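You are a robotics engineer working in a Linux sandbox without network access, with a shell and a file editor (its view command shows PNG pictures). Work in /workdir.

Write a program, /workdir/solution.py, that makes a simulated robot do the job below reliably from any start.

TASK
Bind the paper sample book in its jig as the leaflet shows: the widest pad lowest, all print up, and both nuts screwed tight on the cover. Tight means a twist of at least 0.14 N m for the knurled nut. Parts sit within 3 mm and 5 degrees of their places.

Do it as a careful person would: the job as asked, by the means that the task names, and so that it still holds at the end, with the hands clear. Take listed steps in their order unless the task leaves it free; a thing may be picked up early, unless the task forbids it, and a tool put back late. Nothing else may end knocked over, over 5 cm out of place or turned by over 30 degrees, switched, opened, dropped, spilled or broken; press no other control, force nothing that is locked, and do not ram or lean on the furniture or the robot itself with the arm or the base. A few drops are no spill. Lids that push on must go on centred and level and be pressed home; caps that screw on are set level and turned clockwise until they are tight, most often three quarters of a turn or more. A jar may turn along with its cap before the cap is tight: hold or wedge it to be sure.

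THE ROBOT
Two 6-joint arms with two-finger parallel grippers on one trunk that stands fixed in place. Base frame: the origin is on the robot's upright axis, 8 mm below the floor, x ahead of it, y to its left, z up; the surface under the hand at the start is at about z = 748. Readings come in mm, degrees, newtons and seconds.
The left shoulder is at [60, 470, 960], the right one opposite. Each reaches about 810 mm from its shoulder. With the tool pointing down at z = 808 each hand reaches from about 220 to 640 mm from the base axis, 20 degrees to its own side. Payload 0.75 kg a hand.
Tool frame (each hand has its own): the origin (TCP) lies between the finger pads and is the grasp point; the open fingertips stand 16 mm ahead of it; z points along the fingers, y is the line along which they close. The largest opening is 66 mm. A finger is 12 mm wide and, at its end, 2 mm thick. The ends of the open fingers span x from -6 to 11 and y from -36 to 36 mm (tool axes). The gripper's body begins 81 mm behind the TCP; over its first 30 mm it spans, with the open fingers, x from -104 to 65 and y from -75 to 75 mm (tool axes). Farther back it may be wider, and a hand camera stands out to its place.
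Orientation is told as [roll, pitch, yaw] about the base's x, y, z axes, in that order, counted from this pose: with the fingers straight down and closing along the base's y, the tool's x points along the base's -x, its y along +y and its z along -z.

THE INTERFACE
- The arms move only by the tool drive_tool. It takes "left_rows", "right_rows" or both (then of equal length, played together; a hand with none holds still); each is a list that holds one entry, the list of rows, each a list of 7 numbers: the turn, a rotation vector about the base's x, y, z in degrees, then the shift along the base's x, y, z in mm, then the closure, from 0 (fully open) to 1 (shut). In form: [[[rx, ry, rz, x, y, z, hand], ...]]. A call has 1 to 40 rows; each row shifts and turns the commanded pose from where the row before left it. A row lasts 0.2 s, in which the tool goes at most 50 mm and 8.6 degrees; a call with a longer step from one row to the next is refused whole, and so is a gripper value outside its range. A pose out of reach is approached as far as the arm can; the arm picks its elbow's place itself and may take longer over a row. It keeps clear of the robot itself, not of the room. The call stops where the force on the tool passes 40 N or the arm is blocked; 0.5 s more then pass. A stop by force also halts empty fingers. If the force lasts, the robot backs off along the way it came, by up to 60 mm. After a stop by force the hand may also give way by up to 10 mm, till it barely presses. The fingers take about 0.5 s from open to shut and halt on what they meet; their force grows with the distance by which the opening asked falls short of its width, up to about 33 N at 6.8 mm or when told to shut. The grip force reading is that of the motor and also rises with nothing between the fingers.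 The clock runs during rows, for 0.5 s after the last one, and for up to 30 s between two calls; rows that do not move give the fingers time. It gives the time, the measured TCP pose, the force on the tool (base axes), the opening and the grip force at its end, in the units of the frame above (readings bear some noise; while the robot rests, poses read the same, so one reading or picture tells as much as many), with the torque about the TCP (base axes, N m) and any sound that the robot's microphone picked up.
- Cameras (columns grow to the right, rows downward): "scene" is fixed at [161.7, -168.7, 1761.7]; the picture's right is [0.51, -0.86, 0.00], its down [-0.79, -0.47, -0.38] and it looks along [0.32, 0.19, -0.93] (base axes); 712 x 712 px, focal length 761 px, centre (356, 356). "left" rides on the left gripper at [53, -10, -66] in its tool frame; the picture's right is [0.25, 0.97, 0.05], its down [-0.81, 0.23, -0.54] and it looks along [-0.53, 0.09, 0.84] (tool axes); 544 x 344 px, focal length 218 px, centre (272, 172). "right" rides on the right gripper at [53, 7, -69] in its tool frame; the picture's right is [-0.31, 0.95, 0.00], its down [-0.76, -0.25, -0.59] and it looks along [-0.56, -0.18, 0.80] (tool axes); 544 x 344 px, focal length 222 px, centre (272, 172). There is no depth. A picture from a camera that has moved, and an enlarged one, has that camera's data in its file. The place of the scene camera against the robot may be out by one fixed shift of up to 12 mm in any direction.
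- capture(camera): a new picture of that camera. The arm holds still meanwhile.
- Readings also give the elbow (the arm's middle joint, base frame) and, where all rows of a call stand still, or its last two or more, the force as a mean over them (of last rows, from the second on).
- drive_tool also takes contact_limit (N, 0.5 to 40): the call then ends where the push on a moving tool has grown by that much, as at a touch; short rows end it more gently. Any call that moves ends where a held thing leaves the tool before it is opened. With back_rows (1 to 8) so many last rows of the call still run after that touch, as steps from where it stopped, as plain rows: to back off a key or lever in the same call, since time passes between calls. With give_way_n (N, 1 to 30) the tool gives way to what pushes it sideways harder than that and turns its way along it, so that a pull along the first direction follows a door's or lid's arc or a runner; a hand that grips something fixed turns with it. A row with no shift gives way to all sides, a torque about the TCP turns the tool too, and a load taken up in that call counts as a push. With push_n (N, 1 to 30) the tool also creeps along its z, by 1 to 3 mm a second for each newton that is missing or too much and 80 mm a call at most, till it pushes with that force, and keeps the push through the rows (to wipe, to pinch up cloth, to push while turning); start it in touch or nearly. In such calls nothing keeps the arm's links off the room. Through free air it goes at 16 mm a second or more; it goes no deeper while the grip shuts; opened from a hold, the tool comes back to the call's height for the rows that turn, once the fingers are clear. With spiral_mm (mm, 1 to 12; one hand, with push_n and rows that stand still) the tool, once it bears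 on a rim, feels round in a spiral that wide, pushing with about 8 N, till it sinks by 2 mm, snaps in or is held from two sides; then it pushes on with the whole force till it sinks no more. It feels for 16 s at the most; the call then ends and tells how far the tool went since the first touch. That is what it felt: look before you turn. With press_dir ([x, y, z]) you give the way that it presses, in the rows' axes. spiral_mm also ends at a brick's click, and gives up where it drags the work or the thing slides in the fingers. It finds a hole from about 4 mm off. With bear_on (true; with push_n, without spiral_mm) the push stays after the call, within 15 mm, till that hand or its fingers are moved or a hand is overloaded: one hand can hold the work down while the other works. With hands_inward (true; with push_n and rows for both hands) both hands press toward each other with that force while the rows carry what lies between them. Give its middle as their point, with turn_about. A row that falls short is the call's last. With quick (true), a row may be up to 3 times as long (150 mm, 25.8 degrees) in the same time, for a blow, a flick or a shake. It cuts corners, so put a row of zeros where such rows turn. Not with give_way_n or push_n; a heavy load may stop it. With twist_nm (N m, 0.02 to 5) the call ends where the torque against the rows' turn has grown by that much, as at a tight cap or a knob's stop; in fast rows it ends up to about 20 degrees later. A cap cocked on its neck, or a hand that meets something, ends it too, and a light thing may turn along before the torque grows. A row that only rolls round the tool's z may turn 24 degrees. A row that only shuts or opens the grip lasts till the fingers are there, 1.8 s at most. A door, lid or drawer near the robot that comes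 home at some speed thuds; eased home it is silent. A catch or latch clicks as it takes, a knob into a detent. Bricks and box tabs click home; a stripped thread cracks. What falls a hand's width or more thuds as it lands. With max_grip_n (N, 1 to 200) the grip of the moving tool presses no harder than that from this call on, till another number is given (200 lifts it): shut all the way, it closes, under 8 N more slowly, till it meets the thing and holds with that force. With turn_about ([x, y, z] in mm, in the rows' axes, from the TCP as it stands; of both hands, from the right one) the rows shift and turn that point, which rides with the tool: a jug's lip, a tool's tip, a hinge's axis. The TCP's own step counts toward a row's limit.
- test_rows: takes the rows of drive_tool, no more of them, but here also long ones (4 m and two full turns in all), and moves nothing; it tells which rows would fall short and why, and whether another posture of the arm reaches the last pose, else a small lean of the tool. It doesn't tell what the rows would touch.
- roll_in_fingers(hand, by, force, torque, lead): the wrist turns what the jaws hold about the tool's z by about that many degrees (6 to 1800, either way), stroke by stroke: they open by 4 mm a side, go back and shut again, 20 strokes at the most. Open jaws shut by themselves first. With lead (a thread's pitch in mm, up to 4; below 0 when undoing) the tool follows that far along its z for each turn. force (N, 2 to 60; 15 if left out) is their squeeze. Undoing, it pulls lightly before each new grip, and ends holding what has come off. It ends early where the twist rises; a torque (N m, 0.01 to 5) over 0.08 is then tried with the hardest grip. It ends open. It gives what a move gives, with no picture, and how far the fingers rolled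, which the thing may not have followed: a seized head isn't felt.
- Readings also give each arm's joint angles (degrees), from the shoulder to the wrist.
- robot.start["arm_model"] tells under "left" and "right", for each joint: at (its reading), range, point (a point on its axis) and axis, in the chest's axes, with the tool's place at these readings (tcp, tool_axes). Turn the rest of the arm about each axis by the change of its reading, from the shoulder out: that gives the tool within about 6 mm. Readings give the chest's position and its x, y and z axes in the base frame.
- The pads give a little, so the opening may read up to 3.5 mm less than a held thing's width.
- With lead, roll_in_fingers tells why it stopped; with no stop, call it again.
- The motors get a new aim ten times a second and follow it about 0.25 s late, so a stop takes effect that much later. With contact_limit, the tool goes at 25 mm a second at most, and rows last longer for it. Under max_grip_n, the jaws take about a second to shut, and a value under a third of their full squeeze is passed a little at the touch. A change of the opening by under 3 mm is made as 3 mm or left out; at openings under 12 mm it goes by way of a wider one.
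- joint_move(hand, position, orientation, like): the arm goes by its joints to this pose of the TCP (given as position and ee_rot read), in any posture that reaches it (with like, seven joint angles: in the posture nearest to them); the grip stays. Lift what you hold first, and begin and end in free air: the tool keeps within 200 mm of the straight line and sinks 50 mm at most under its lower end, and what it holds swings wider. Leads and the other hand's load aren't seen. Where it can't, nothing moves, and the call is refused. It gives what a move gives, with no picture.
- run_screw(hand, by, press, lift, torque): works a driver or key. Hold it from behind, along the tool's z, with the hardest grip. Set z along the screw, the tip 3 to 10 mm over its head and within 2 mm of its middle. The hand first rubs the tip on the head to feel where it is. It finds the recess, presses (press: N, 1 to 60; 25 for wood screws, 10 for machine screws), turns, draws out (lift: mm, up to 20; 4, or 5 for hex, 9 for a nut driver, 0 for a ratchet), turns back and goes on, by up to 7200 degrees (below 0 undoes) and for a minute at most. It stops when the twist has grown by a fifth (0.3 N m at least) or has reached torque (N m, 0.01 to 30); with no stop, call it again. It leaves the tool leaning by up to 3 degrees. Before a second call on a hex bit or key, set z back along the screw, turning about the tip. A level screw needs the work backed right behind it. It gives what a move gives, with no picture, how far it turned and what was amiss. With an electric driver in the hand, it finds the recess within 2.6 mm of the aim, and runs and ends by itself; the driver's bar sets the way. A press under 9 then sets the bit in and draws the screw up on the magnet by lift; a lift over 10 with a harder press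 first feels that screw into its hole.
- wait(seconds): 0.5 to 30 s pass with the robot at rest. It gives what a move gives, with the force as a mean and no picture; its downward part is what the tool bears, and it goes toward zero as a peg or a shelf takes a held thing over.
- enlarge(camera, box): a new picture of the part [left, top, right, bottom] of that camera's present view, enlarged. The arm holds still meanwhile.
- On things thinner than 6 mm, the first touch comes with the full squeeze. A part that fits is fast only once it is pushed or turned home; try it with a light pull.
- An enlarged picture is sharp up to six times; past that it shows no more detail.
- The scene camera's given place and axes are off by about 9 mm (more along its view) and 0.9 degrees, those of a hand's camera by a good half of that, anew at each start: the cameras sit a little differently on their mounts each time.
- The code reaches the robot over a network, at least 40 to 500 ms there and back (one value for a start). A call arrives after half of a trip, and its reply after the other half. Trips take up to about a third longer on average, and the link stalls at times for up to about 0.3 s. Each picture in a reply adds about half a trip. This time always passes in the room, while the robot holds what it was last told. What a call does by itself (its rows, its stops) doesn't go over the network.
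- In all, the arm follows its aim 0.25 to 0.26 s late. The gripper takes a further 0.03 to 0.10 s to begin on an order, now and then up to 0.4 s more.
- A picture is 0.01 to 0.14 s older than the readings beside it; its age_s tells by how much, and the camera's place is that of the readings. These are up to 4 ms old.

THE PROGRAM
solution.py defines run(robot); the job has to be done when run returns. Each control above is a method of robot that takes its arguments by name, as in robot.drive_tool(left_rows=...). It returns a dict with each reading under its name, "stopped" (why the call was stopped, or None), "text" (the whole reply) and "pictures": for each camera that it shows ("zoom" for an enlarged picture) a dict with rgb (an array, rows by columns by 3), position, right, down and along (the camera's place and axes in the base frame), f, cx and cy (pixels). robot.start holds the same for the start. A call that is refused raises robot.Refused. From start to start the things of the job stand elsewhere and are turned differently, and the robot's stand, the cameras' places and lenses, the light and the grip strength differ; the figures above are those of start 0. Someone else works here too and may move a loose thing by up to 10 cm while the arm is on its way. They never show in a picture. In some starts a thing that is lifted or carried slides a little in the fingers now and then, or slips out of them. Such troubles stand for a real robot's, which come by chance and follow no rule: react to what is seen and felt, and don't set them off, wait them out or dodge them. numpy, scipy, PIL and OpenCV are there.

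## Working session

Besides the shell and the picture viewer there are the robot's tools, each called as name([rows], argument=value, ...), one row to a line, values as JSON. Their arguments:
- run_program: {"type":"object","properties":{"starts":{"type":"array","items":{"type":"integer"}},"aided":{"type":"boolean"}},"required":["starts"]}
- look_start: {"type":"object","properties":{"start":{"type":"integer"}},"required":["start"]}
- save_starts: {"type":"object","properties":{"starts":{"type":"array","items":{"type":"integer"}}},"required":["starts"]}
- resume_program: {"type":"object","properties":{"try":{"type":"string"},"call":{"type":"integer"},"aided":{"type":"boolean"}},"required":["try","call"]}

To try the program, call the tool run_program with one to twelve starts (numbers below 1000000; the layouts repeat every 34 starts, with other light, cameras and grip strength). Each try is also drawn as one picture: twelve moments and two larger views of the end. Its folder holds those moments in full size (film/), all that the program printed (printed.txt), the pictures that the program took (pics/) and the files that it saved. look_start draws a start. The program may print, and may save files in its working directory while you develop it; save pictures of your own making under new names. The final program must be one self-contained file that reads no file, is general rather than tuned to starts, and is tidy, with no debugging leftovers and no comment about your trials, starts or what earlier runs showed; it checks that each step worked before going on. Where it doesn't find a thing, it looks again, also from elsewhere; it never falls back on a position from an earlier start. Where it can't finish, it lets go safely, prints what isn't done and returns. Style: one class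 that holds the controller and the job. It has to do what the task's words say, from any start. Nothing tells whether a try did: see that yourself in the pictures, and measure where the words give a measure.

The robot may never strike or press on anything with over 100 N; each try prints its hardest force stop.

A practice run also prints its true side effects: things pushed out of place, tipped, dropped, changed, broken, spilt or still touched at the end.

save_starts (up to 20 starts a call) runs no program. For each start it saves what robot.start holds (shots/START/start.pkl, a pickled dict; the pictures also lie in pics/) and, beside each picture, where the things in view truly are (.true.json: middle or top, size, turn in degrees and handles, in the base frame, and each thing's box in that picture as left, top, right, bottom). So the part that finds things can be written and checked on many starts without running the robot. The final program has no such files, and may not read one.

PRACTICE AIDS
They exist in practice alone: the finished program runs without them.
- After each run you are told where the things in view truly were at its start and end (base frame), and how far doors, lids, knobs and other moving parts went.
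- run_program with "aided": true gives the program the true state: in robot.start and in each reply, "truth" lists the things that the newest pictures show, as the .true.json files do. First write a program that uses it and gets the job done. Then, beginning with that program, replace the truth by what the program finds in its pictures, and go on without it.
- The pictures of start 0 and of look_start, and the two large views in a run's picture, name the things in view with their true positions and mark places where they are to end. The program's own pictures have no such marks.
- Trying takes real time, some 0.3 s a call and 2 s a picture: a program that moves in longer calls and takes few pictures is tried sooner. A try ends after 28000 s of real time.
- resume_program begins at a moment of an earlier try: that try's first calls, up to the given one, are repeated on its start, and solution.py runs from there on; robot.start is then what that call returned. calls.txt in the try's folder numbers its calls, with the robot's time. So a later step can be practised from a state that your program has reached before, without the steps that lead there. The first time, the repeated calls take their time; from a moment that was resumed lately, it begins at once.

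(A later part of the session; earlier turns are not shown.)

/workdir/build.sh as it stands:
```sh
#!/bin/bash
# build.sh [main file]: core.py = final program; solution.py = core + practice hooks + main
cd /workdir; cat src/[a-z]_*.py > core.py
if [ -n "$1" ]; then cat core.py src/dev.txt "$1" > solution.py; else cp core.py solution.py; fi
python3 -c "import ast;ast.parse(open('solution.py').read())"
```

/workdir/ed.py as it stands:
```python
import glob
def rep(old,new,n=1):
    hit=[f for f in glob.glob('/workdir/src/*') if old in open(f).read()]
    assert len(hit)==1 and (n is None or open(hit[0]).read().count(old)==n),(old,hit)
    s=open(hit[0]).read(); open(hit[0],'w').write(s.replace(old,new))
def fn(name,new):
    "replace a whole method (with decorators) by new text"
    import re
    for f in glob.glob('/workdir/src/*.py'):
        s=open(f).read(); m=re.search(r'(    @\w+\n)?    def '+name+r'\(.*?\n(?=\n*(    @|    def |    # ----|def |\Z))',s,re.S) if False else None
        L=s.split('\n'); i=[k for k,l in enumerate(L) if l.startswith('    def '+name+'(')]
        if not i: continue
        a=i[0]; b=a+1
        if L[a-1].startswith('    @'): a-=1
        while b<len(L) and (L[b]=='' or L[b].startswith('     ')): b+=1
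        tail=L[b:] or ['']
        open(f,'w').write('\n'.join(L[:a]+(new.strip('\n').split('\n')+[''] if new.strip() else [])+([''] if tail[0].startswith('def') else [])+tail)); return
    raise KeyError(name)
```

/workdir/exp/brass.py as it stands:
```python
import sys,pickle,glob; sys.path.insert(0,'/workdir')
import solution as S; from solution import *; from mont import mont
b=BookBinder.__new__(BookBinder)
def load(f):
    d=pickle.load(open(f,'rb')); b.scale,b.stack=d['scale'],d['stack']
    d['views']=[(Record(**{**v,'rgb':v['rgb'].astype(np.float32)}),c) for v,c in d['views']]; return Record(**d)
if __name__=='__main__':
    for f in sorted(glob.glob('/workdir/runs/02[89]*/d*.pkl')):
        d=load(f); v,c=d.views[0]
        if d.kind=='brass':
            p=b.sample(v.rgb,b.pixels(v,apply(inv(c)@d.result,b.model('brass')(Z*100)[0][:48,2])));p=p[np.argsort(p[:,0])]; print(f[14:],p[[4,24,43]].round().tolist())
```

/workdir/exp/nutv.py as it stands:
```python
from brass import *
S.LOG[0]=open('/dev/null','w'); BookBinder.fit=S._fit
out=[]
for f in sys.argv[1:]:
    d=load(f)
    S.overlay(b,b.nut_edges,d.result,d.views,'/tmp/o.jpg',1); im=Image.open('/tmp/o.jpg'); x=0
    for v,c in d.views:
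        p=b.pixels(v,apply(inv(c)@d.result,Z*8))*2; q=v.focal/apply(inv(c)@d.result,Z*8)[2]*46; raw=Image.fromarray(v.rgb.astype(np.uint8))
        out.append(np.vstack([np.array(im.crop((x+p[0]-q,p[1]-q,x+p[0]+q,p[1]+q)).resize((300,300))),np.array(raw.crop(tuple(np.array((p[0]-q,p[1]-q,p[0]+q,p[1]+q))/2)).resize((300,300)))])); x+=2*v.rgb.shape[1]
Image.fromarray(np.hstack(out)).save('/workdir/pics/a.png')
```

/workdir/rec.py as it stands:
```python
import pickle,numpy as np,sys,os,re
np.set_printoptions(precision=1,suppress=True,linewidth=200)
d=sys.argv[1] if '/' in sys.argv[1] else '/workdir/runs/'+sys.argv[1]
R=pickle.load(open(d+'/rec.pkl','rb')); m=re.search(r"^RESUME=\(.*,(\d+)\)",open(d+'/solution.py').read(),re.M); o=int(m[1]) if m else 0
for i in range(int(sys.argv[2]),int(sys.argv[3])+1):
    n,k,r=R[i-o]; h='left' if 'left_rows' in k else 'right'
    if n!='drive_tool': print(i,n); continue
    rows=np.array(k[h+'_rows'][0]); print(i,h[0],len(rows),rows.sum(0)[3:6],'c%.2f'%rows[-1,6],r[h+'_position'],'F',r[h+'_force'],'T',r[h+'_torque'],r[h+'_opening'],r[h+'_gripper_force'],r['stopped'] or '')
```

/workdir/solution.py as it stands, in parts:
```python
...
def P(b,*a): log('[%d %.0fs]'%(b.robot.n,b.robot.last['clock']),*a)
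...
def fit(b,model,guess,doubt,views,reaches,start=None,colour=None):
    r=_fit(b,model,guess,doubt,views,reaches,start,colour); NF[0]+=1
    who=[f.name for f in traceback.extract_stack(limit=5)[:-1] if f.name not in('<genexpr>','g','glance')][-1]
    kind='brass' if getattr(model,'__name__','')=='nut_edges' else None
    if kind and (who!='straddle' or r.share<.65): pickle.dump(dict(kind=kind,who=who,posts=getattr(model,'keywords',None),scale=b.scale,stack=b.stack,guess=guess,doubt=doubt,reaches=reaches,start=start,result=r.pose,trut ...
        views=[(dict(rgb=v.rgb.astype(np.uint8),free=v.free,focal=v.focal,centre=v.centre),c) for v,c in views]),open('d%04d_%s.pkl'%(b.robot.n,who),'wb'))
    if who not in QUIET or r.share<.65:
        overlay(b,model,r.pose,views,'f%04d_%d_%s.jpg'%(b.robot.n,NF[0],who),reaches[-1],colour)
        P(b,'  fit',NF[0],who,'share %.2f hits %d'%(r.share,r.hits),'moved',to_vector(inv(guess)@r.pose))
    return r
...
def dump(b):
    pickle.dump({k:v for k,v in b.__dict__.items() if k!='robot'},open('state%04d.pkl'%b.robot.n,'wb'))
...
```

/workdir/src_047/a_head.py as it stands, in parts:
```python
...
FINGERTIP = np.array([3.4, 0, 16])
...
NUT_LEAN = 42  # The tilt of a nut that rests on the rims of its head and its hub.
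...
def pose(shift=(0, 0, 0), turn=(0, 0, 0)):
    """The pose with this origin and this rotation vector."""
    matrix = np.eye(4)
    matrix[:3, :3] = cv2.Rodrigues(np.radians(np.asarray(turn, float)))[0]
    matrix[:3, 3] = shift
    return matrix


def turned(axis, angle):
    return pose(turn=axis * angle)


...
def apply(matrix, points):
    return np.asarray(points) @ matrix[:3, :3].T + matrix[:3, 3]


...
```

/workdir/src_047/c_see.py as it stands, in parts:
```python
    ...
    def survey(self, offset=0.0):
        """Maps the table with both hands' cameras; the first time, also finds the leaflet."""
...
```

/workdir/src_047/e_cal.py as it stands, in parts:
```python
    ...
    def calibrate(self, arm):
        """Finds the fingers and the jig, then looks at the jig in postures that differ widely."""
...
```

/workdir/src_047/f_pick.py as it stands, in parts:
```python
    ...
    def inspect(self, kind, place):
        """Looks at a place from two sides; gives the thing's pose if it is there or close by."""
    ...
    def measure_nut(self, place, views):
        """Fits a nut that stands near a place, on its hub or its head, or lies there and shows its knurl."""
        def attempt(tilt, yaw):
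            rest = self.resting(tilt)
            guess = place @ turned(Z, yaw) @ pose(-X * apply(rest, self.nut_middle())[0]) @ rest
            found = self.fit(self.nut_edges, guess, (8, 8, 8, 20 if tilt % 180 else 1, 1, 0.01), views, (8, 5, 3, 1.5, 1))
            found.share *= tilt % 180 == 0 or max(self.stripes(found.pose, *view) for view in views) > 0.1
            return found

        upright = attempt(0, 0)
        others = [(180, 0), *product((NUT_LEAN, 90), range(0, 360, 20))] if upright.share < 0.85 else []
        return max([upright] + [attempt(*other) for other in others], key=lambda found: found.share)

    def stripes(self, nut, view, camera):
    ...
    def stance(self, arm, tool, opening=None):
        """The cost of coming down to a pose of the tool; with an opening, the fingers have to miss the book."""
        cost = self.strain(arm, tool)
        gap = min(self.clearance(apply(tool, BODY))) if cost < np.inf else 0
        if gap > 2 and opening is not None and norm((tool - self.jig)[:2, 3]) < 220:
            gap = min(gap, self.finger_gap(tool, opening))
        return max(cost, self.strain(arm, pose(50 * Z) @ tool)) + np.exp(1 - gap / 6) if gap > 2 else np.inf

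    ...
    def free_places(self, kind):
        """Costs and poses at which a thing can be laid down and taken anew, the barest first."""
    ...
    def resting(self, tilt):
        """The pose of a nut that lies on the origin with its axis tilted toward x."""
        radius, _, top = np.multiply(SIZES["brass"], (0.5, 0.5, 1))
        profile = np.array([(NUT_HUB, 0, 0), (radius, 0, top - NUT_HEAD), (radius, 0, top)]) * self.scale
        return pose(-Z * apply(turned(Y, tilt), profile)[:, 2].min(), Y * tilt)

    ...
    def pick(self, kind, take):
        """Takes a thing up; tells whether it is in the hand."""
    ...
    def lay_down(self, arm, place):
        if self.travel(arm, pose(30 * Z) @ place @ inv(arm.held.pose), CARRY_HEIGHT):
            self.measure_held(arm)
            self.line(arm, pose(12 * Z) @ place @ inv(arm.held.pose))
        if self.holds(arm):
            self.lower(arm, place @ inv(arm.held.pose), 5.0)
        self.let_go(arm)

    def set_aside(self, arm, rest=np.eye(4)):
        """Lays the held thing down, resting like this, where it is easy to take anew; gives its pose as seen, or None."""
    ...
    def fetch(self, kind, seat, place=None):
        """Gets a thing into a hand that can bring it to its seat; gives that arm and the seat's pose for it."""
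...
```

View /workdir/pics/a.png

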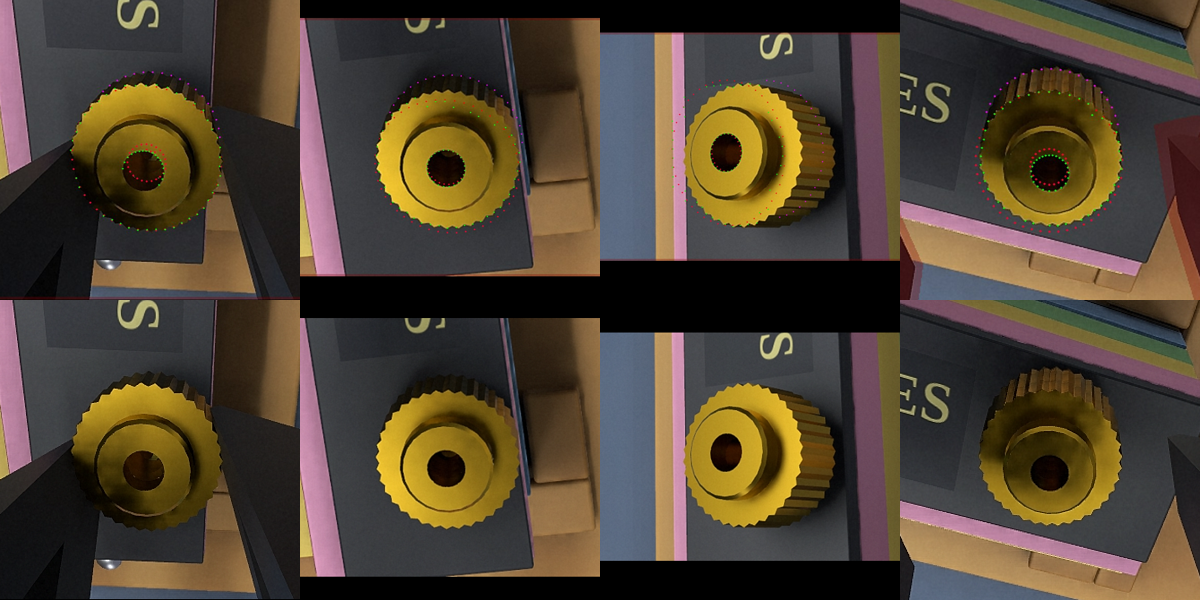

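```bash
cd /workdir && grep -E "NUT |attempt|PLAN brass|FLIP|!!" runs/047_start201/log.txt | cut -c1-200 | tail -14; grep -E "^\[(98|99|100)[0-9] .*fit" runs/047_start201/log.txt | cut -c1-120;  ls runs/047_start201/d09*; python3 rec.py 047_start201 567 568
```

```text
[87 185s] PLAN brass [537.14 -90.47 740.32  -0.08   0.54   0.  ] right lean 18 e 0 flip 0 cost 0.21 direct
[119 233s]   fit 26 attempt share 1.00 hits 144 moved [ 0.42 -0.63 -0.22  0.16  0.18  0.  ]
[119 233s] NUT (array([340.44, -74.65, 747.21]), 'tilt 0') [([348.0, -116.0, 750.0], 0), ([337.0, -77.0, 750.0], 0)]
   !! 275 drive_tool stopped in row 6 (left hand): the held thing left the tool; the commanded pose is now the measured one []
[546 834s]   fit 194 attempt share 0.95 hits 147 moved [-1.44 -1.13  0.84 -0.22  0.86  0.  ]
[546 834s] NUT (array([340.66, -75.11, 748.67]), 'tilt 1') [([348.0, -116.0, 750.0], 0), ([337.0, -77.0, 750.0], 0)]
[546 834s] PLAN brass [340.56 -75.13 741.75  -0.22   0.86   0.  ] right lean 15 e 0 flip 0 cost 0.09 direct
   !! 567 drive_tool stopped in row 24 (right hand): the held thing left the tool; the commanded pose is now the measured one []
[581 886s]   fit 202 attempt share 1.00 hits 150 moved [-1.57 -0.33  0.38 -0.18  0.33  0.  ]
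[581 886s] NUT (array([ 352.47, -114.31,  748.15]), 'tilt 0') []
[581 886s] PLAN brass [ 352.43 -114.33  741.23   -0.18    0.33    0.  ] right lean 15 e 0 flip 0 cost 0.12 direct
[988 1524s]   fit 246 attempt share 0.86 hits 124 moved [-1.57 -0.03 -3.58  0.1   0.1  -0.  ]
[988 1524s] NUT (array([342.45, -80.05, 744.18]), 'tilt 0') []
[988 1524s] PLAN brass [342.43 -80.03 737.26   0.1    0.1   -0.  ] right lean 10 e 0 flip 0 cost 0.04 direct
[988 1524s]   fit 246 attempt share 0.86 hits 124 moved [-1.57 -0.03 -3.58  0.1   0.1  -0.  ]
[991 1530s]   fit 247 grip share 0.71 hits 55 moved [-0.06  0.14 -0.5   0.22 -0.27  0.  ]
[993 1532s]   fit 248 grip share 0.74 hits 56 moved [ 0.2  -0.12  0.21 -0.52 -0.83 -0.  ]
[1002 1542s]   fit 249 measure_held share 0.75 hits 54 moved [-0.81  0.12 -0.17  0.55  0.32  0.  ]
[1002 1542s]   fit 250 measure_held share 0.69 hits 50 moved [-0.2   0.2  -0.01  0.9  -2.99 -0.  ]
[1004 1546s]   fit 251 measure_held share 0.68 hits 49 moved [-0.05 -0.18  0.25 -0.58  0.63 -0.  ]
[1004 1546s]   fit 252 measure_held share 0.69 hits 50 moved [-0.06 -0.21  0.29 -0.76  0.79  0.  ]
runs/047_start201/d0913_check_seat.pkl
runs/047_start201/d0988_attempt.pkl
runs/047_start201/d0991_grip.pkl
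runs/047_start201/d0993_grip.pkl
567 r 36 [110.2   2.4  35.8] c1.00 [406.1, -67.3, 822.3] F [3.1, 3.2, 0.7] T [-0.14, 0.13, -0.03] 0.0 25.7 stopped in row 24 (right hand): the held thing left the tool; the commanded pose is now the measured one
568 r 3 [1.1 0.7 3.2] c1.00 [406.5, -67.4, 822.2] F [2.1, 2.4, -0.6] T [-0.15, 0.18, -0.07] 0.0 25.9 
```

```bash
cd /workdir && python3 - <<'E'
from ed import *
rep('''        upright = attempt(0, 0)
        others = [(180, 0), *product((NUT_LEAN, 90), range(0, 360, 20))] if upright.share < 0.85 else []
        return max([upright] + [attempt(*other) for other in others], key=lambda found: found.share)
''','''        ways = [(0, 0), (180, 0), *product((NUT_LEAN, 90), range(0, 360, 20))]
        return max((attempt(*way) for way in ways), key=lambda found: found.share)
''')
rep("    kind='brass' if getattr","    if who=='attempt' and doubt[3]>1 and r.share<.7: return r\n    kind='brass' if getattr")
E
cat > exp/m81.py <<'E'
def take(b,nut,want):
    tilt,heading=np.degrees([np.arccos(nut[2,2]*.999999),np.arctan2(nut[1,2],nut[0,2])]); middle=Z*9*b.scale
    tip=np.maximum(apply(nut,middle)-3*Z,(-np.inf,-np.inf,b.table+6)); C=[]
    for arm,yaw,flip in product(b.arms,range(0,360,15) if abs(tilt-90)>70 else (heading,),(0,180)):
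        place=pose(apply(nut,middle),Z*yaw)@turned(Y,tilt)@pose(-middle); tool=pose(tip,Z*yaw)@turned(Y,want)@turned(Z,flip)@turned(X,180)@pose(-FINGERTIP)
        C.append(Record(cost=b.stance(arm,tool,34),arm=arm,place=place,grasp=inv(place)@tool))
    c=min(C,key=lambda c:c.cost)
    return c.arm if c.cost<9 and b.pick('brass',c) else None
def main(b):
    for arm in b.arms: b.calibrate(arm)
    b.survey(); dump(b); rng=np.random.default_rng(int(b.table*1000))
    nut=b.set_aside(b.fetch('brass',b.jig@pose(90*Z))[0])
    for rest in (82,171)[:1+(rng.random()<.6)]:
        arm=take(b,nut,-42)
        if arm is None: break
        grasp=b.resting(rest)@inv(arm.held.pose); F=b.free_places('brass')
        for _ in range(5000):
            place=F[rng.integers(len(F))][1]@turned(Z,rng.random()*360)
            if b.stance(arm,place@grasp,34)<3: break
        b.lay_down(arm,place@b.resting(rest)); nut=b.inspect('brass',place)
    P(b,'TOPPLED'); dump(b)
    nut=b.set_aside(b.fetch('brass',b.jig@pose(90*Z),nut)[0]); P(b,'RIGHTED',None if nut is None else nut[2,2])
E
./build.sh exp/m81.py; grep -E "POST|holes|measure_held|SLID|PICK yellow" runs/047_start204/log.txt | awk -F'[][ ]' '$2>=265 && $2<=372' | grep -v -E "Fz -?[0-3]\.|Fz -" | cut -c1-150 | uniq -w 12 | head -60
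```

```text
[271 503s]   fit 101 measure_held share 0.91 hits 104 moved [ 1.04  0.25  0.26  0.37 -0.23  0.16]
[271 503s] PICK yellow True 39.9 [ 0.68  0.25  1.22  0.52 -0.09  0.24]
[274 508s] POST None
[275 508s] POST None
[277 511s]   fit 103 measure_held share 0.96 hits 109 moved [ 0.16  0.06  0.14 -0.42 -0.11  0.31]
[283 519s]      holes [0.65 0.72 3.81 0.64 0.59 4.96] lag2 0.50 Fz 10.0 lower
[284 521s]      holes [0.57 0.25 3.49 0.57 0.56 4.25] lag2 0.12 Fz 8.4 lower
[285 522s]      holes [-1.57 -2.32  3.59 -1.58 -2.37  5.2 ] lag2 0.43 Fz 7.2 lower
[286 522s]   fit 105 measure_held share 0.40 hits 47 moved [ 1.48 -0.29  0.7  -5.3   0.35  0.16]
[286 522s] SLIDING
[289 526s]   fit 107 measure_held share 0.91 hits 105 moved [-0.19 -0.03  0.04  0.04 -0.03 -0.  ]
[297 537s]      holes [0.78 1.22 0.6  0.78 1.68 1.49] lag2 -0.21 Fz 4.8 lower
[298 539s]      holes [-0.79 -0.43 -1.94 -0.79 -0.48 -1.53] lag2 0.39 Fz 9.8 lower
[299 539s]   fit 109 measure_held share 0.48 hits 55 moved [-0.22 -0.65 -0.78 -1.02 -0.42 -0.59]
[299 539s] SLIDING
[302 543s]   fit 111 measure_held share 0.96 hits 110 moved [-0.07  0.   -0.02  0.04  0.02 -0.01]
[312 557s]      holes [ 1.17  0.54 -2.85  1.17  0.69 -2.25] lag2 -0.28 Fz 4.6 lower
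[313 558s]      holes [ 0.64 -0.64 -3.71  0.64 -0.63 -2.89] lag2 0.16 Fz 10.3 lower
[314 558s]   fit 113 measure_held share 0.92 hits 107 moved [-0.08 -0.   -0.64 -0.    1.2  -0.1 ]
[314 558s] SLIDING
[318 563s] POST None
[319 563s] POST None
[321 566s]   fit 115 measure_held share 0.92 hits 107 moved [-0.06 -0.02 -0.03  0.34  0.02  0.  ]
[329 577s]      holes [0.83 0.61 3.81 0.83 0.63 4.16] lag2 -0.09 Fz 4.4 lower
[330 578s]      holes [0.75 0.5  3.52 0.74 0.04 4.7 ] lag2 0.08 Fz 9.7 lower
[331 578s]   fit 117 measure_held share 0.92 hits 106 moved [ 0.06 -0.01 -0.36 -0.05  0.66 -0.08]
[331 578s] SLIDING
[334 582s]   fit 119 measure_held share 0.91 hits 105 moved [-0.19 -0.03  0.07 -0.05  0.05  0.06]
[342 594s]      holes [-0.87  0.7   4.11 -0.87  0.73  4.47] lag2 -0.12 Fz 5.9 lower
[343 595s]      holes [-0.86  0.22  3.5  -0.87  0.4   4.84] lag2 0.30 Fz 10.1 lower
[344 595s]   fit 121 measure_held share 0.91 hits 105 moved [ 0.1   0.   -0.47  0.08  0.71 -0.12]
[344 595s] SLIDING
[347 599s]   fit 123 measure_held share 0.90 hits 103 moved [-0.23 -0.03  0.09  0.06  0.01  0.03]
[353 608s]      holes [1.8  0.49 3.81 1.8  0.47 4.62] lag2 0.70 Fz 7.1 lower
[354 609s]      holes [1.62 0.07 3.77 1.62 0.26 4.63] lag2 0.67 Fz 6.2 lower
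[357 613s]      holes [-1.56 -1.65  0.48 -1.56 -1.79 -0.17] lag2 0.04 Fz 4.7 lower
[360 616s]   fit 125 measure_held share 0.92 hits 106 moved [ 0.26  0.02  0.09 -0.03 -0.37 -0.13]
[360 616s] SLIDING
[361 618s]      holes [ 1.23  1.29 -7.13  1.23  1.22 -6.37] lag2 0.05 Fz 5.3 lower
[362 619s]      holes [ 1.03  1.06 -7.49  1.02  0.52 -6.08] lag2 0.62 Fz 7.8 lower
[363 619s]   fit 127 measure_held share 0.96 hits 110 moved [ 0.12 -0.01 -0.39 -0.07  0.7  -0.07]
[368 627s]      holes [ 0.2   2.11 -7.37  0.2   2.26 -7.08] lag2 -0.17 Fz 4.4 lower
[369 628s]      holes [-0.18  1.96 -8.91 -0.2   1.69 -7.16] lag2 0.20 Fz 9.0 lower
[370 628s]   fit 129 measure_held share 0.29 hits 34 moved [ 0.45 -0.1  -1.26  0.69 -0.61  0.72]
```

run_program(starts=[201,210,211,212,213,214,215,216], aided=true)

```text
start 201: the program ran to its end; ended at 376 s after 207 calls; force stops 0; side effects: none; picture: runs/048_start201/film.png
truly, at the start (base frame, mm): sample pad middle [662.0, -430.0, 748.0], turned 34.0 degrees; sample pad middle [298.0, 213.0, 759.0], turned 93.0 degrees; sample pad middle [550.0, 114.0, 757.0], turned 98.0 degrees; sample pad middle [429.0, -281.0, 758.0], turned -168.0 degrees; front cover middle [432.0, 238.0, 756.0], turned 117.0 degrees; knurled nut middle [348.0, -116.0, 750.0], turned -39.0 degrees; knurled nut middle [534.0, -94.0, 750.0], turned -143.0 degrees; paper rest middle [407.0, -351.0, 749.0], turned -84.0 degrees; back board middle [431.0, -88.0, 779.0], turned -93.0 degrees; paper rest middle [408.0, 163.0, 749.0], turned -86.0 degrees; leaflet middle [685.0, -101.0, 878.0], turned -93.0 degrees
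truly, at the end (base frame, mm): sample pad middle [662.0, -430.0, 748.0], turned 34.0 degrees; sample pad middle [298.0, 213.0, 759.0], turned 93.0 degrees; sample pad middle [550.0, 114.0, 757.0], turned 98.0 degrees; sample pad middle [429.0, -281.0, 758.0], turned -168.0 degrees; front cover middle [432.0, 238.0, 756.0], turned 117.0 degrees; knurled nut middle [517.0, -353.0, 750.0], turned -104.0 degrees; knurled nut middle [534.0, -94.0, 750.0], turned -143.0 degrees; paper rest middle [407.0, -351.0, 749.0], turned -84.0 degrees; back board middle [431.0, -88.0, 779.0], turned -93.0 degrees; leaflet middle [685.0, -101.0, 878.0], turned -93.0 degrees; large leg frame middle [452.0, -671.0, 808.0], turned -46.0 degrees; small leg frame middle [410.0, -712.0, 802.0], turned -46.0 degrees; leg holder middle [389.0, -733.0, 751.0], turned -46.0 degrees; neck frill middle [368.0, -754.0, 788.0], turned -46.0 degrees

start 210: the program ran to its end; ended at 418 s after 202 calls; force stops 0; side effects: none; picture: runs/048_start210/film.png
truly, at the start (base frame, mm): sample pad middle [304.0, -300.0, 762.0], turned 124.0 degrees; sample pad middle [482.0, 257.0, 763.0], turned 113.0 degrees; sample pad middle [564.0, 335.0, 753.0], turned -128.0 degrees; sample pad middle [290.0, -116.0, 762.0], turned 83.0 degrees; front cover middle [401.0, -247.0, 761.0], turned 79.0 degrees; knurled nut middle [541.0, -83.0, 755.0], turned 92.0 degrees; back board middle [443.0, 0.0, 783.0], turned -97.0 degrees; paper rest middle [434.0, 308.0, 754.0], turned -106.0 degrees; paper rest middle [393.0, -284.0, 754.0], turned -98.0 degrees; leaflet middle [686.0, -32.0, 882.0], turned -97.0 degrees
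truly, at the end (base frame, mm): sample pad middle [304.0, -300.0, 762.0], turned 124.0 degrees; sample pad middle [482.0, 257.0, 763.0], turned 113.0 degrees; sample pad middle [564.0, 335.0, 753.0], turned -128.0 degrees; sample pad middle [290.0, -116.0, 762.0], turned 83.0 degrees; front cover middle [401.0, -247.0, 761.0], turned 79.0 degrees; knurled nut middle [300.0, -67.0, 755.0], turned -177.0 degrees; knurled nut middle [347.0, -99.0, 755.0], turned 68.0 degrees; back board middle [443.0, 0.0, 783.0], turned -97.0 degrees; paper rest middle [393.0, -284.0, 754.0], turned -98.0 degrees; leaflet middle [686.0, -32.0, 882.0], turned -97.0 degrees; rocket fin middle [294.0, 678.0, 775.0], turned -63.0 degrees; rocket fin middle [338.0, 700.0, 775.0], turned -63.0 degrees; rocket fin middle [382.0, 723.0, 775.0], turned -63.0 degrees; fin holder middle [360.0, 712.0, 754.0], turned -63.0 degrees; rocket fin middle [426.0, 746.0, 775.0], turned -63.0 degrees; paper rest middle [434.0, 308.0, 754.0], turned -106.0 degrees

start 211: the program ran to its end; ended at 511 s after 267 calls; force stops 0; side effects: none; picture: runs/048_start211/film.png
truly, at the start (base frame, mm): sample pad middle [342.0, 40.0, 744.0], turned 61.0 degrees; sample pad middle [392.0, 264.0, 757.0], turned 99.0 degrees; sample pad middle [640.0, 364.0, 744.0], turned -81.0 degrees; sample pad middle [440.0, -324.0, 753.0], turned -138.0 degrees; front cover middle [546.0, -44.0, 741.0], turned 77.0 degrees; knurled nut middle [391.0, 6.0, 746.0], turned 143.0 degrees; knurled nut middle [606.0, -271.0, 746.0], turned 52.0 degrees; paper rest middle [429.0, -216.0, 745.0], turned -125.0 degrees; back board middle [462.0, 41.0, 774.0], turned -91.0 degrees; paper rest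 middle [448.0, 324.0, 745.0], turned -88.0 degrees
truly, at the end (base frame, mm): sample pad middle [342.0, 40.0, 744.0], turned 61.0 degrees; sample pad middle [392.0, 264.0, 757.0], turned 99.0 degrees; sample pad middle [640.0, 364.0, 744.0], turned -81.0 degrees; sample pad middle [440.0, -324.0, 753.0], turned -138.0 degrees; front cover middle [546.0, -44.0, 741.0], turned 77.0 degrees; knurled nut middle [385.0, -74.0, 746.0], turned 115.0 degrees; knurled nut middle [606.0, -271.0, 746.0], turned 52.0 degrees; paper rest middle [429.0, -216.0, 745.0], turned -125.0 degrees; back board middle [462.0, 41.0, 774.0], turned -91.0 degrees; leaflet middle [722.0, 27.0, 873.0], turned -92.0 degrees; paper rest middle [448.0, 324.0, 745.0], turned -88.0 degrees; dinosaur skull middle [444.0, -568.0, 766.0], turned -119.0 degrees

start 212: the program ran to its end; ended at 522 s after 282 calls; force stops 0; side effects: none; picture: runs/048_start212/film.png
truly, at the start (base frame, mm): 
truly, at the end (base frame, mm):

start 213: the program ran to its end; ended at 382 s after 197 calls; force stops 0; side effects: none; picture: runs/048_start213/film.png
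truly, at the start (base frame, mm): sample pad middle [676.0, -300.0, 741.0], turned 126.0 degrees; sample pad middle [542.0, 193.0, 750.0], turned -111.0 degrees; sample pad middle [322.0, 82.0, 741.0], turned 79.0 degrees; sample pad middle [407.0, -144.0, 753.0], turned 82.0 degrees; front cover middle [477.0, 368.0, 749.0], turned 47.0 degrees; knurled nut middle [540.0, -82.0, 742.0], turned 132.0 degrees; knurled nut middle [343.0, -125.0, 742.0], turned -158.0 degrees; paper rest middle [421.0, -214.0, 742.0], turned -72.0 degrees; paper rest middle [460.0, 313.0, 741.0], turned -122.0 degrees; back board middle [455.0, 34.0, 770.0], turned -87.0 degrees; leaflet middle [708.0, 47.0, 869.0], turned -87.0 degrees
truly, at the end (base frame, mm): sample pad middle [676.0, -300.0, 741.0], turned 126.0 degrees; sample pad middle [542.0, 193.0, 750.0], turned -111.0 degrees; sample pad middle [322.0, 82.0, 741.0], turned 79.0 degrees; sample pad middle [407.0, -144.0, 753.0], turned 82.0 degrees; front cover middle [477.0, 368.0, 749.0], turned 47.0 degrees; knurled nut middle [545.0, -317.0, 742.0], turned -53.0 degrees; knurled nut middle [343.0, -125.0, 742.0], turned -158.0 degrees; paper rest middle [421.0, -214.0, 742.0], turned -72.0 degrees; back board middle [455.0, 34.0, 770.0], turned -87.0 degrees; leaflet middle [708.0, 47.0, 869.0], turned -87.0 degrees; small leg frame middle [515.0, -614.0, 794.0], turned -85.0 degrees; dinosaur skull middle [396.0, -587.0, 764.0], turned -85.0 degrees; neck frill middle [457.0, -619.0, 780.0], turned -85.0 degrees; leg holder middle [486.0, -616.0, 743.0], turned -85.0 degrees; fin holder middle [261.0, 685.0, 742.0], turned -87.0 degrees

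start 214: the program ran to its end; ended at 402 s after 207 calls; force stops 0; side effects: none; picture: runs/048_start214/film.png
truly, at the start (base frame, mm): sample pad middle [353.0, -139.0, 759.0], turned 140.0 degrees; sample pad middle [289.0, 369.0, 759.0], turned -84.0 degrees; sample pad middle [580.0, 380.0, 753.0], turned 12.0 degrees; sample pad middle [302.0, 59.0, 747.0], turned -88.0 degrees; front cover middle [391.0, 360.0, 754.0], turned 47.0 degrees; knurled nut middle [484.0, -80.0, 749.0], turned -127.0 degrees; knurled nut middle [536.0, 87.0, 749.0], turned 111.0 degrees; back board middle [408.0, 75.0, 776.0], turned -87.0 degrees; paper rest middle [400.0, 316.0, 748.0], turned -107.0 degrees; paper rest middle [360.0, -185.0, 749.0], turned -92.0 degrees; leaflet middle [672.0, 74.0, 872.0], turned -88.0 degrees
truly, at the end (base frame, mm): sample pad middle [353.0, -139.0, 759.0], turned 140.0 degrees; sample pad middle [289.0, 369.0, 759.0], turned -84.0 degrees; sample pad middle [580.0, 380.0, 753.0], turned 12.0 degrees; sample pad middle [302.0, 59.0, 747.0], turned -88.0 degrees; front cover middle [391.0, 360.0, 754.0], turned 47.0 degrees; knurled nut middle [484.0, -80.0, 749.0], turned -127.0 degrees; knurled nut middle [508.0, 300.0, 749.0], turned -19.0 degrees; paper rest middle [400.0, 316.0, 748.0], turned -107.0 degrees; back board middle [408.0, 75.0, 776.0], turned -87.0 degrees; leaflet middle [672.0, 74.0, 872.0], turned -88.0 degrees; horn piece middle [344.0, -593.0, 776.0], turned -142.0 degrees; neck frill middle [427.0, -602.0, 788.0], turned -142.0 degrees; dinosaur skull middle [421.0, -533.0, 771.0], turned -142.0 degrees; small leg frame middle [463.0, -648.0, 802.0], turned -142.0 degrees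; large leg frame middle [499.0, -694.0, 807.0], turned -142.0 degrees; leg holder middle [445.0, -625.0, 751.0], turned -142.0 degrees

start 215: the program ran to its end; ended at 386 s after 198 calls; force stops 0; side effects: none; picture: runs/048_start215/film.png
truly, at the start (base frame, mm): sample pad middle [354.0, -201.0, 755.0], turned -57.0 degrees; sample pad middle [461.0, 371.0, 753.0], turned -88.0 degrees; sample pad middle [299.0, 33.0, 743.0], turned -95.0 degrees; sample pad middle [481.0, -303.0, 743.0], turned 103.0 degrees; front cover middle [409.0, 294.0, 751.0], turned -88.0 degrees; knurled nut middle [512.0, 98.0, 745.0], turned -41.0 degrees; knurled nut middle [640.0, -223.0, 745.0], turned -123.0 degrees; paper rest middle [323.0, -244.0, 744.0], turned -89.0 degrees; back board middle [413.0, 14.0, 774.0], turned -93.0 degrees; paper rest middle [402.0, 297.0, 744.0], turned -91.0 degrees; leaflet middle [656.0, 47.0, 878.0], turned -93.0 degrees
truly, at the end (base frame, mm): sample pad middle [354.0, -201.0, 755.0], turned -57.0 degrees; sample pad middle [461.0, 371.0, 753.0], turned -88.0 degrees; sample pad middle [299.0, 33.0, 743.0], turned -95.0 degrees; sample pad middle [481.0, -303.0, 743.0], turned 103.0 degrees; front cover middle [409.0, 294.0, 751.0], turned -88.0 degrees; knurled nut middle [443.0, 175.0, 745.0], turned 84.0 degrees; knurled nut middle [640.0, -223.0, 745.0], turned -123.0 degrees; paper rest middle [402.0, 297.0, 744.0], turned -91.0 degrees; back board middle [413.0, 14.0, 774.0], turned -93.0 degrees; leaflet middle [656.0, 47.0, 878.0], turned -93.0 degrees; small leg frame middle [419.0, -657.0, 802.0], turned -66.0 degrees; large leg frame middle [477.0, -631.0, 807.0], turned -66.0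 degrees; neck frill middle [362.0, -682.0, 786.0], turned -66.0 degrees; dinosaur skull middle [288.0, -671.0, 769.0], turned -66.0 degrees; leg holder middle [390.0, -670.0, 746.0], turned -66.0 degrees; horn piece middle [330.0, -767.0, 774.0], turned -66.0 degrees

start 216: the program ran to its end; ended at 384 s after 215 calls; force stops 0; side effects: none; picture: runs/048_start216/film.png
truly, at the start (base frame, mm): sample pad middle [417.0, -226.0, 761.0], turned -143.0 degrees; sample pad middle [405.0, 231.0, 762.0], turned -50.0 degrees; sample pad middle [597.0, 209.0, 763.0], turned 94.0 degrees; sample pad middle [592.0, -164.0, 751.0], turned 82.0 degrees; front cover middle [368.0, 53.0, 748.0], turned 98.0 degrees; knurled nut middle [422.0, -106.0, 753.0], turned 133.0 degrees; knurled nut middle [422.0, 27.0, 753.0], turned 79.0 degrees; back board middle [510.0, 10.0, 782.0], turned -92.0 degrees; paper rest middle [502.0, 282.0, 752.0], turned -100.0 degrees; paper rest middle [455.0, -289.0, 752.0], turned -117.0 degrees; leaflet middle [764.0, 0.0, 872.0], turned -92.0 degrees
truly, at the end (base frame, mm): sample pad middle [417.0, -226.0, 761.0], turned -143.0 degrees; sample pad middle [401.0, 226.0, 762.0], turned -47.0 degrees; sample pad middle [597.0, 209.0, 763.0], turned 94.0 degrees; sample pad middle [592.0, -164.0, 751.0], turned 82.0 degrees; front cover middle [368.0, 53.0, 748.0], turned 98.0 degrees; knurled nut middle [459.0, 301.0, 753.0], turned -71.0 degrees; paper rest middle [502.0, 282.0, 752.0], turned -100.0 degrees; rocket fin middle [488.0, 646.0, 776.0], turned -130.0 degrees; back board middle [510.0, 10.0, 782.0], turned -92.0 degrees; dinosaur skull middle [405.0, -554.0, 777.0], turned -107.0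 degrees; rocket fin middle [447.0, 680.0, 776.0], turned -130.0 degrees; neck frill middle [453.0, -610.0, 794.0], turned -107.0 degrees; horn piece middle [374.0, -653.0, 782.0], turned -107.0 degrees; fin holder middle [426.0, 697.0, 753.0], turned -130.0 degrees; small leg frame middle [512.0, -629.0, 809.0], turned -107.0 degrees; rocket fin middle [405.0, 714.0, 776.0], turned -130.0 degrees
```

```bash
cd /workdir; for d in runs/048*; do echo == $d; sed -n '/TOPPLED/,$p' $d/log.txt | grep -E "FLIP|PICK|RIGHTED|DRAWN|!!|survey" | cut -c1-100; grep Error $d/log.txt; done
```

```text
== runs/048_start201
[151 285s] FLIP tilt 90 [ 340.01 -178.49  752.84] right lean 38 rest 13 cost 1.5
[166 308s] PICK brass True 20.8 [-0.68  0.23 -1.32  0.49 -0.24 -0.23]
[192 352s] PICK brass True 20.4 [-1.76  0.25  0.52  0.65  0.26 -0.11]
[207 376s] RIGHTED 0.9999629106921086
== runs/048_start210
[145 318s] FLIP tilt 90 [ 381.54 -396.57  755.8 ] right lean 35 rest 15 cost 1.5
[159 343s] PICK brass True 20.1 [-1.64 -0.21 -0.54 -0.28 -0.4  -0.37]
[187 393s] PICK brass True 20.6 [ 0.16  0.25  1.73  2.24 -0.09  0.03]
[202 418s] RIGHTED 0.9999981443621114
== runs/048_start211
[175 357s] FLIP tilt 179 [ 298.01 -351.39  750.68] right lean 35 rest 104 cost 7.5
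[189 379s] PICK brass True 19.6 [-0.93 -0.36  0.08  0.04  0.21 -0.09]
[203 405s] FLIP tilt 90 [ 338.28 -146.23  747.37] right lean 38 rest 13 cost 1.6
[218 432s] PICK brass True 19.9 [-2.14  0.66  0.16  0.53  0.22  0.02]
[253 489s] PICK brass True 19.9 [ 0.86  0.51 -0.43  0.06 -0.99 -0.06]
[267 511s] RIGHTED 0.9999036582134467
== runs/048_start212
[138 280s] FLIP tilt 90 [638.3  345.97 748.55] left lean 35 rest 15 cost 1.7
[151 304s] PICK brass True 20.5 [-0.45 -0.05 -0.61 -0.    1.47 -0.19]
[165 328s] FLIP tilt 36 [380.79 136.88 742.7 ] left lean 3 rest 0 cost 0.0
[179 348s] PICK brass True 20.1 [-0.35 -0.86  1.6  -2.51 -3.11 -0.12]
[193 373s] FLIP tilt 179 [399.75 276.3  753.67] left lean 35 rest 104 cost 7.5
[207 399s] PICK brass True 20.5 [ 1.58 -0.06 -0.64  0.04  0.21 -0.25]
[221 425s] FLIP tilt 90 [314.53 273.01 750.31] left lean 38 rest 13 cost 1.8
[235 448s] PICK brass True 20.5 [-0.83  0.04 -0.6   0.46 -0.54  0.1 ]
[268 500s] PICK brass True 20.1 [-0.81 -0.11 -0.32 -0.03  0.43  0.22]
[282 522s] RIGHTED 0.999924783094871
== runs/048_start213
[142 286s] FLIP tilt 90 [ 572.35 -199.89  744.16] right lean 35 rest 15 cost 1.8
[156 310s] PICK brass True 19.6 [-0.91  0.09 -1.23  0.01  0.26  0.09]
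[182 353s] PICK brass True 19.8 [-1.34 -0.17  0.76 -1.13  0.6  -0.14]
[197 382s] RIGHTED 0.9999238785775654
== runs/048_start214
[193 377s] PICK brass True 19.4 [ 0.57 -0.39  0.76  0.23 -0.49 -0.01]
[207 401s] RIGHTED 0.99979354151932
== runs/048_start215
[142 292s] FLIP tilt 90 [259.11 182.4  747.9 ] left lean 38 rest 13 cost 1.5
[156 316s] PICK brass True 20.8 [-1.49 -0.43 -0.35 -0.7  -0.2   0.47]
[184 361s] PICK brass True 20.4 [-2.1  -0.4   2.84 -0.8  -0.69 -0.1 ]
[198 386s] RIGHTED 0.9999852993673759
== runs/048_start216
[180 331s] PICK brass False 34.1 
[201 362s] PICK brass True 20.5 [-2.96 -0.29  0.53 -0.91  0.58 -0.  ]
[215 384s] RIGHTED 0.9998348819647113
```

```bash
cd /workdir; for s in 212 214 216; do echo == $s; grep -E "NUT |FLIP|PICK|TOPPLED|attempt share (0\.[7-9]|1)|grip share|measure_held" runs/048_start$s/log.txt | uniq -w 42 | cut -c1-170 | awk -F'[][ ]' '$2>=120 && $2<=200' | awk '{k=$1 $5; if(!(k in s) || $3!="fit"){print} s[k]=1}' | head -24; done
```

```text
== 212
[124 253s]   fit 103 measure_held share 0.82 hits 51 moved [ 2.31  0.07 -0.88 -0.41  1.53  0.  ]
[124 253s] PICK brass True 20.1 [ 2.84  0.06 -0.85 -0.58  1.55 -0.01]
[127 263s]   fit 105 measure_held share 0.77 hits 48 moved [ 0.43 -0.03 -0.4  -0.46  1.73 -0.  ]
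[138 280s]   fit 128 attempt share 0.85 hits 105 moved [ 1.5   0.74 -2.23  3.32  0.61 -0.  ]
[138 280s] NUT (array([631.72, 344.01, 748.6 ]), 'tilt 90') [([629.0, 340.0, 752.0], 90)]
[138 280s] TOPPLED
[138 280s] FLIP tilt 90 [638.3  345.97 748.55] left lean 35 rest 15 cost 1.7
[141 291s]   fit 145 grip share 0.97 hits 70 moved [ 0.26 -0.38 -0.31  0.05  0.42 -0.  ]
[143 294s]   fit 146 grip share 0.92 hits 66 moved [-0.32 -0.11  0.02 -0.12 -0.27 -0.  ]
[151 304s]   fit 147 measure_held share 1.00 hits 72 moved [-0.36 -0.05  0.2  -0.23  1.64 -0.  ]
[151 304s] PICK brass True 20.5 [-0.45 -0.05 -0.61 -0.    1.47 -0.19]
[153 310s]   fit 149 measure_held share 1.00 hits 72 moved [ 0.16  0.08  0.04  0.33 -0.77  0.  ]
[165 328s] NUT (array([376.77, 136.9 , 748.27]), 'tilt 36') []
[165 328s] FLIP tilt 36 [380.79 136.88 742.7 ] left lean 3 rest 0 cost 0.0
[168 335s]   fit 189 grip share 0.75 hits 57 moved [-0.01 -0.42 -0.66  0.07  0.16 -0.  ]
[170 337s]   fit 190 grip share 0.67 hits 52 moved [ 0.19 -0.07 -0.3  -0.57 -0.34  0.  ]
[179 348s]   fit 191 measure_held share 0.80 hits 64 moved [ 0.66 -0.86  0.04 -2.49 -3.25  0.  ]
[179 348s] PICK brass True 20.1 [-0.35 -0.86  1.6  -2.51 -3.11 -0.12]
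[181 355s]   fit 193 measure_held share 0.75 hits 61 moved [-0.04 -0.02 -0.04  0.12  0.05  0.  ]
[193 373s]   fit 195 attempt share 0.83 hits 125 moved [-0.2   0.17 -3.63 -0.58 -0.03  0.  ]
[193 373s] NUT (array([399.74, 276.2 , 746.8 ]), 'tilt 179') []
[193 373s] FLIP tilt 179 [399.75 276.3  753.67] left lean 35 rest 104 cost 7.5
[196 385s]   fit 233 grip share 0.87 hits 73 moved [ 0.28 -0.28  0.27  0.1   0.58  0.  ]
[198 387s]   fit 234 grip share 0.77 hits 65 moved [0.2  0.09 0.06 0.01 0.14 0.  ]
== 214
[128 267s]   fit 103 measure_held share 0.57 hits 34 moved [ 0.24  0.08 -0.25 -0.8   1.19  0.  ]
[128 267s] PICK brass True 19.2 [ 1.5   0.02  0.92 -1.09  2.94 -0.22]
[130 274s]   fit 105 measure_held share 0.65 hits 39 moved [ 8.82 -0.14 -3.61 -2.69  2.07  0.  ]
[142 292s]   fit 139 attempt share 0.71 hits 80 moved [ -0.84  -3.56   0.87 -19.79   0.18   0.04]
[142 292s] NUT (array([301.53, 189.88, 751.93]), 'tilt 90') [([484.0, -80.0, 749.0], 0), ([308.0, 186.0, 753.0], 90)]
[146 305s]   fit 145 grip share 0.63 hits 53 moved [ 0.19  0.38  0.15 -0.45 -0.94 -0.  ]
[148 308s]   fit 146 grip share 0.51 hits 43 moved [ 0.45 -0.02  0.82 -0.03 -0.33  0.  ]
[157 319s]   fit 147 measure_held share 0.56 hits 47 moved [ 0.09  0.65  0.09  2.09 -1.45 -0.  ]
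[157 319s] PICK brass True 19.2 [-2.36  0.53  2.33  0.4   2.93  0.27]
[159 326s]   fit 149 measure_held share 0.65 hits 55 moved [-0.61 -0.19  0.42 -2.15  8.86  0.  ]
[171 343s]   fit 151 attempt share 1.00 hits 144 moved [-1.24  0.72  0.39 -0.07  0.13 -0.  ]
[171 343s] NUT (array([264.78, 192.73, 747.75]), 'tilt 0') [([484.0, -80.0, 749.0], 0), ([271.0, 193.0, 749.0], 0)]
[171 343s] TOPPLED
[174 352s]   fit 189 grip share 0.96 hits 76 moved [-0.03 -0.17 -0.67 -0.1   0.18 -0.  ]
[176 354s]   fit 190 grip share 0.96 hits 76 moved [ 0.07 -0.34 -0.44 -0.42  0.2   0.  ]
[193 377s]   fit 191 measure_held share 1.00 hits 78 moved [ 0.13 -0.38  0.73  0.06 -0.11 -0.  ]
[193 377s] PICK brass True 19.4 [ 0.57 -0.39  0.76  0.23 -0.49 -0.01]
[195 384s]   fit 193 measure_held share 0.96 hits 75 moved [-0.06 -0.04 -0.23 -0.07 -0.16  0.  ]
== 216
[121 242s]   fit 101 grip share 0.97 hits 70 moved [ 0.37  0.05  0.43  0.12 -0.73  0.  ]
[123 244s]   fit 102 grip share 0.99 hits 71 moved [ 0.06  0.22  0.28 -0.08 -0.06  0.  ]
[132 254s]   fit 103 measure_held share 0.73 hits 44 moved [ 3.93 -0.39 -2.34 -1.53  4.2   0.  ]
[132 254s] PICK brass True 20.5 [ 4.61 -0.41 -1.17 -1.44  4.28 -0.08]
[134 261s]   fit 105 measure_held share 0.53 hits 32 moved [-0.46 -0.41  0.22 -1.86 -1.01 -0.  ]
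[147 277s]   fit 130 attempt share 0.73 hits 98 moved [ -1.51  -2.1   -1.31 -11.21  -0.47  -0.01]
[147 277s] NUT (array([350.94, 162.66, 755.47]), 'tilt 90') [([422.0, -106.0, 753.0], 0), ([351.0, 166.0, 757.0], 90)]
[150 288s]   fit 145 grip share 0.61 hits 51 moved [ 0.75 -0.39  0.12 -0.32 -0.59 -0.  ]
[152 289s]   fit 146 grip share 0.51 hits 43 moved [ 0.25 -0.24  0.7  -0.35  0.24  0.  ]
[161 300s]   fit 147 measure_held share 0.58 hits 49 moved [-0.06  0.18 -0.1   0.89 -0.88 -0.  ]
[161 300s] PICK brass True 20.1 [-0.36  0.16  0.3   0.48  0.7   0.15]
[163 306s]   fit 149 measure_held share 0.60 hits 50 moved [-0.33 -0.11 -0.28 -0.61  2.16  0.  ]
[175 322s]   fit 151 attempt share 0.82 hits 122 moved [ 0.36 -0.55  1.03 -0.08  0.85 -0.  ]
[175 322s] NUT (array([422.46, 297.46, 750.98]), 'tilt 1') [([422.0, -106.0, 753.0], 0), ([421.0, 298.0, 753.0], 0)]
[175 322s] TOPPLED
[178 329s]   fit 189 grip share 0.91 hits 72 moved [-0.4   0.23 -0.2   0.05 -0.04  0.  ]
[180 331s]   fit 190 grip share 0.00 hits 0 moved [ 0.  0.  0. -0.  0.  0.]
[180 331s] PICK brass False 34.1 
[187 340s]   fit 191 attempt share 0.99 hits 143 moved [-0.33 -0.08  2.17 -0.09  0.84 -0.  ]
[187 340s] NUT (array([355.77, 351.93, 752.12]), 'tilt 1') [([422.0, -106.0, 753.0], 0), ([354.0, 352.0, 753.0], 0)]
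[190 350s]   fit 229 grip share 0.94 hits 74 moved [-1.01  0.21 -0.6   0.26  0.12 -0.  ]
[192 352s]   fit 230 grip share 0.94 hits 75 moved [ 0.06 -0.25 -0.54 -0.13  0.12  0.  ]
```

```bash
cd /workdir && ls runs/048_start212/ | grep -E "d01(5|6|7)|f016" | head -12;  PYTHONPATH=$PYTHONPATH:exp python3 exp/nutv.py runs/048_start212/d0153* runs/048_start212/d0168* runs/048_start214/d0146* runs/048_start216/d0150*
```

```text
d0151_measure_held.pkl
d0153_measure_held.pkl
d0165_attempt.pkl
d0168_grip.pkl
d0170_grip.pkl
d0179_measure_held.pkl
f0165_151_attempt.jpg
f0165_152_attempt.jpg
f0168_189_grip.jpg
```

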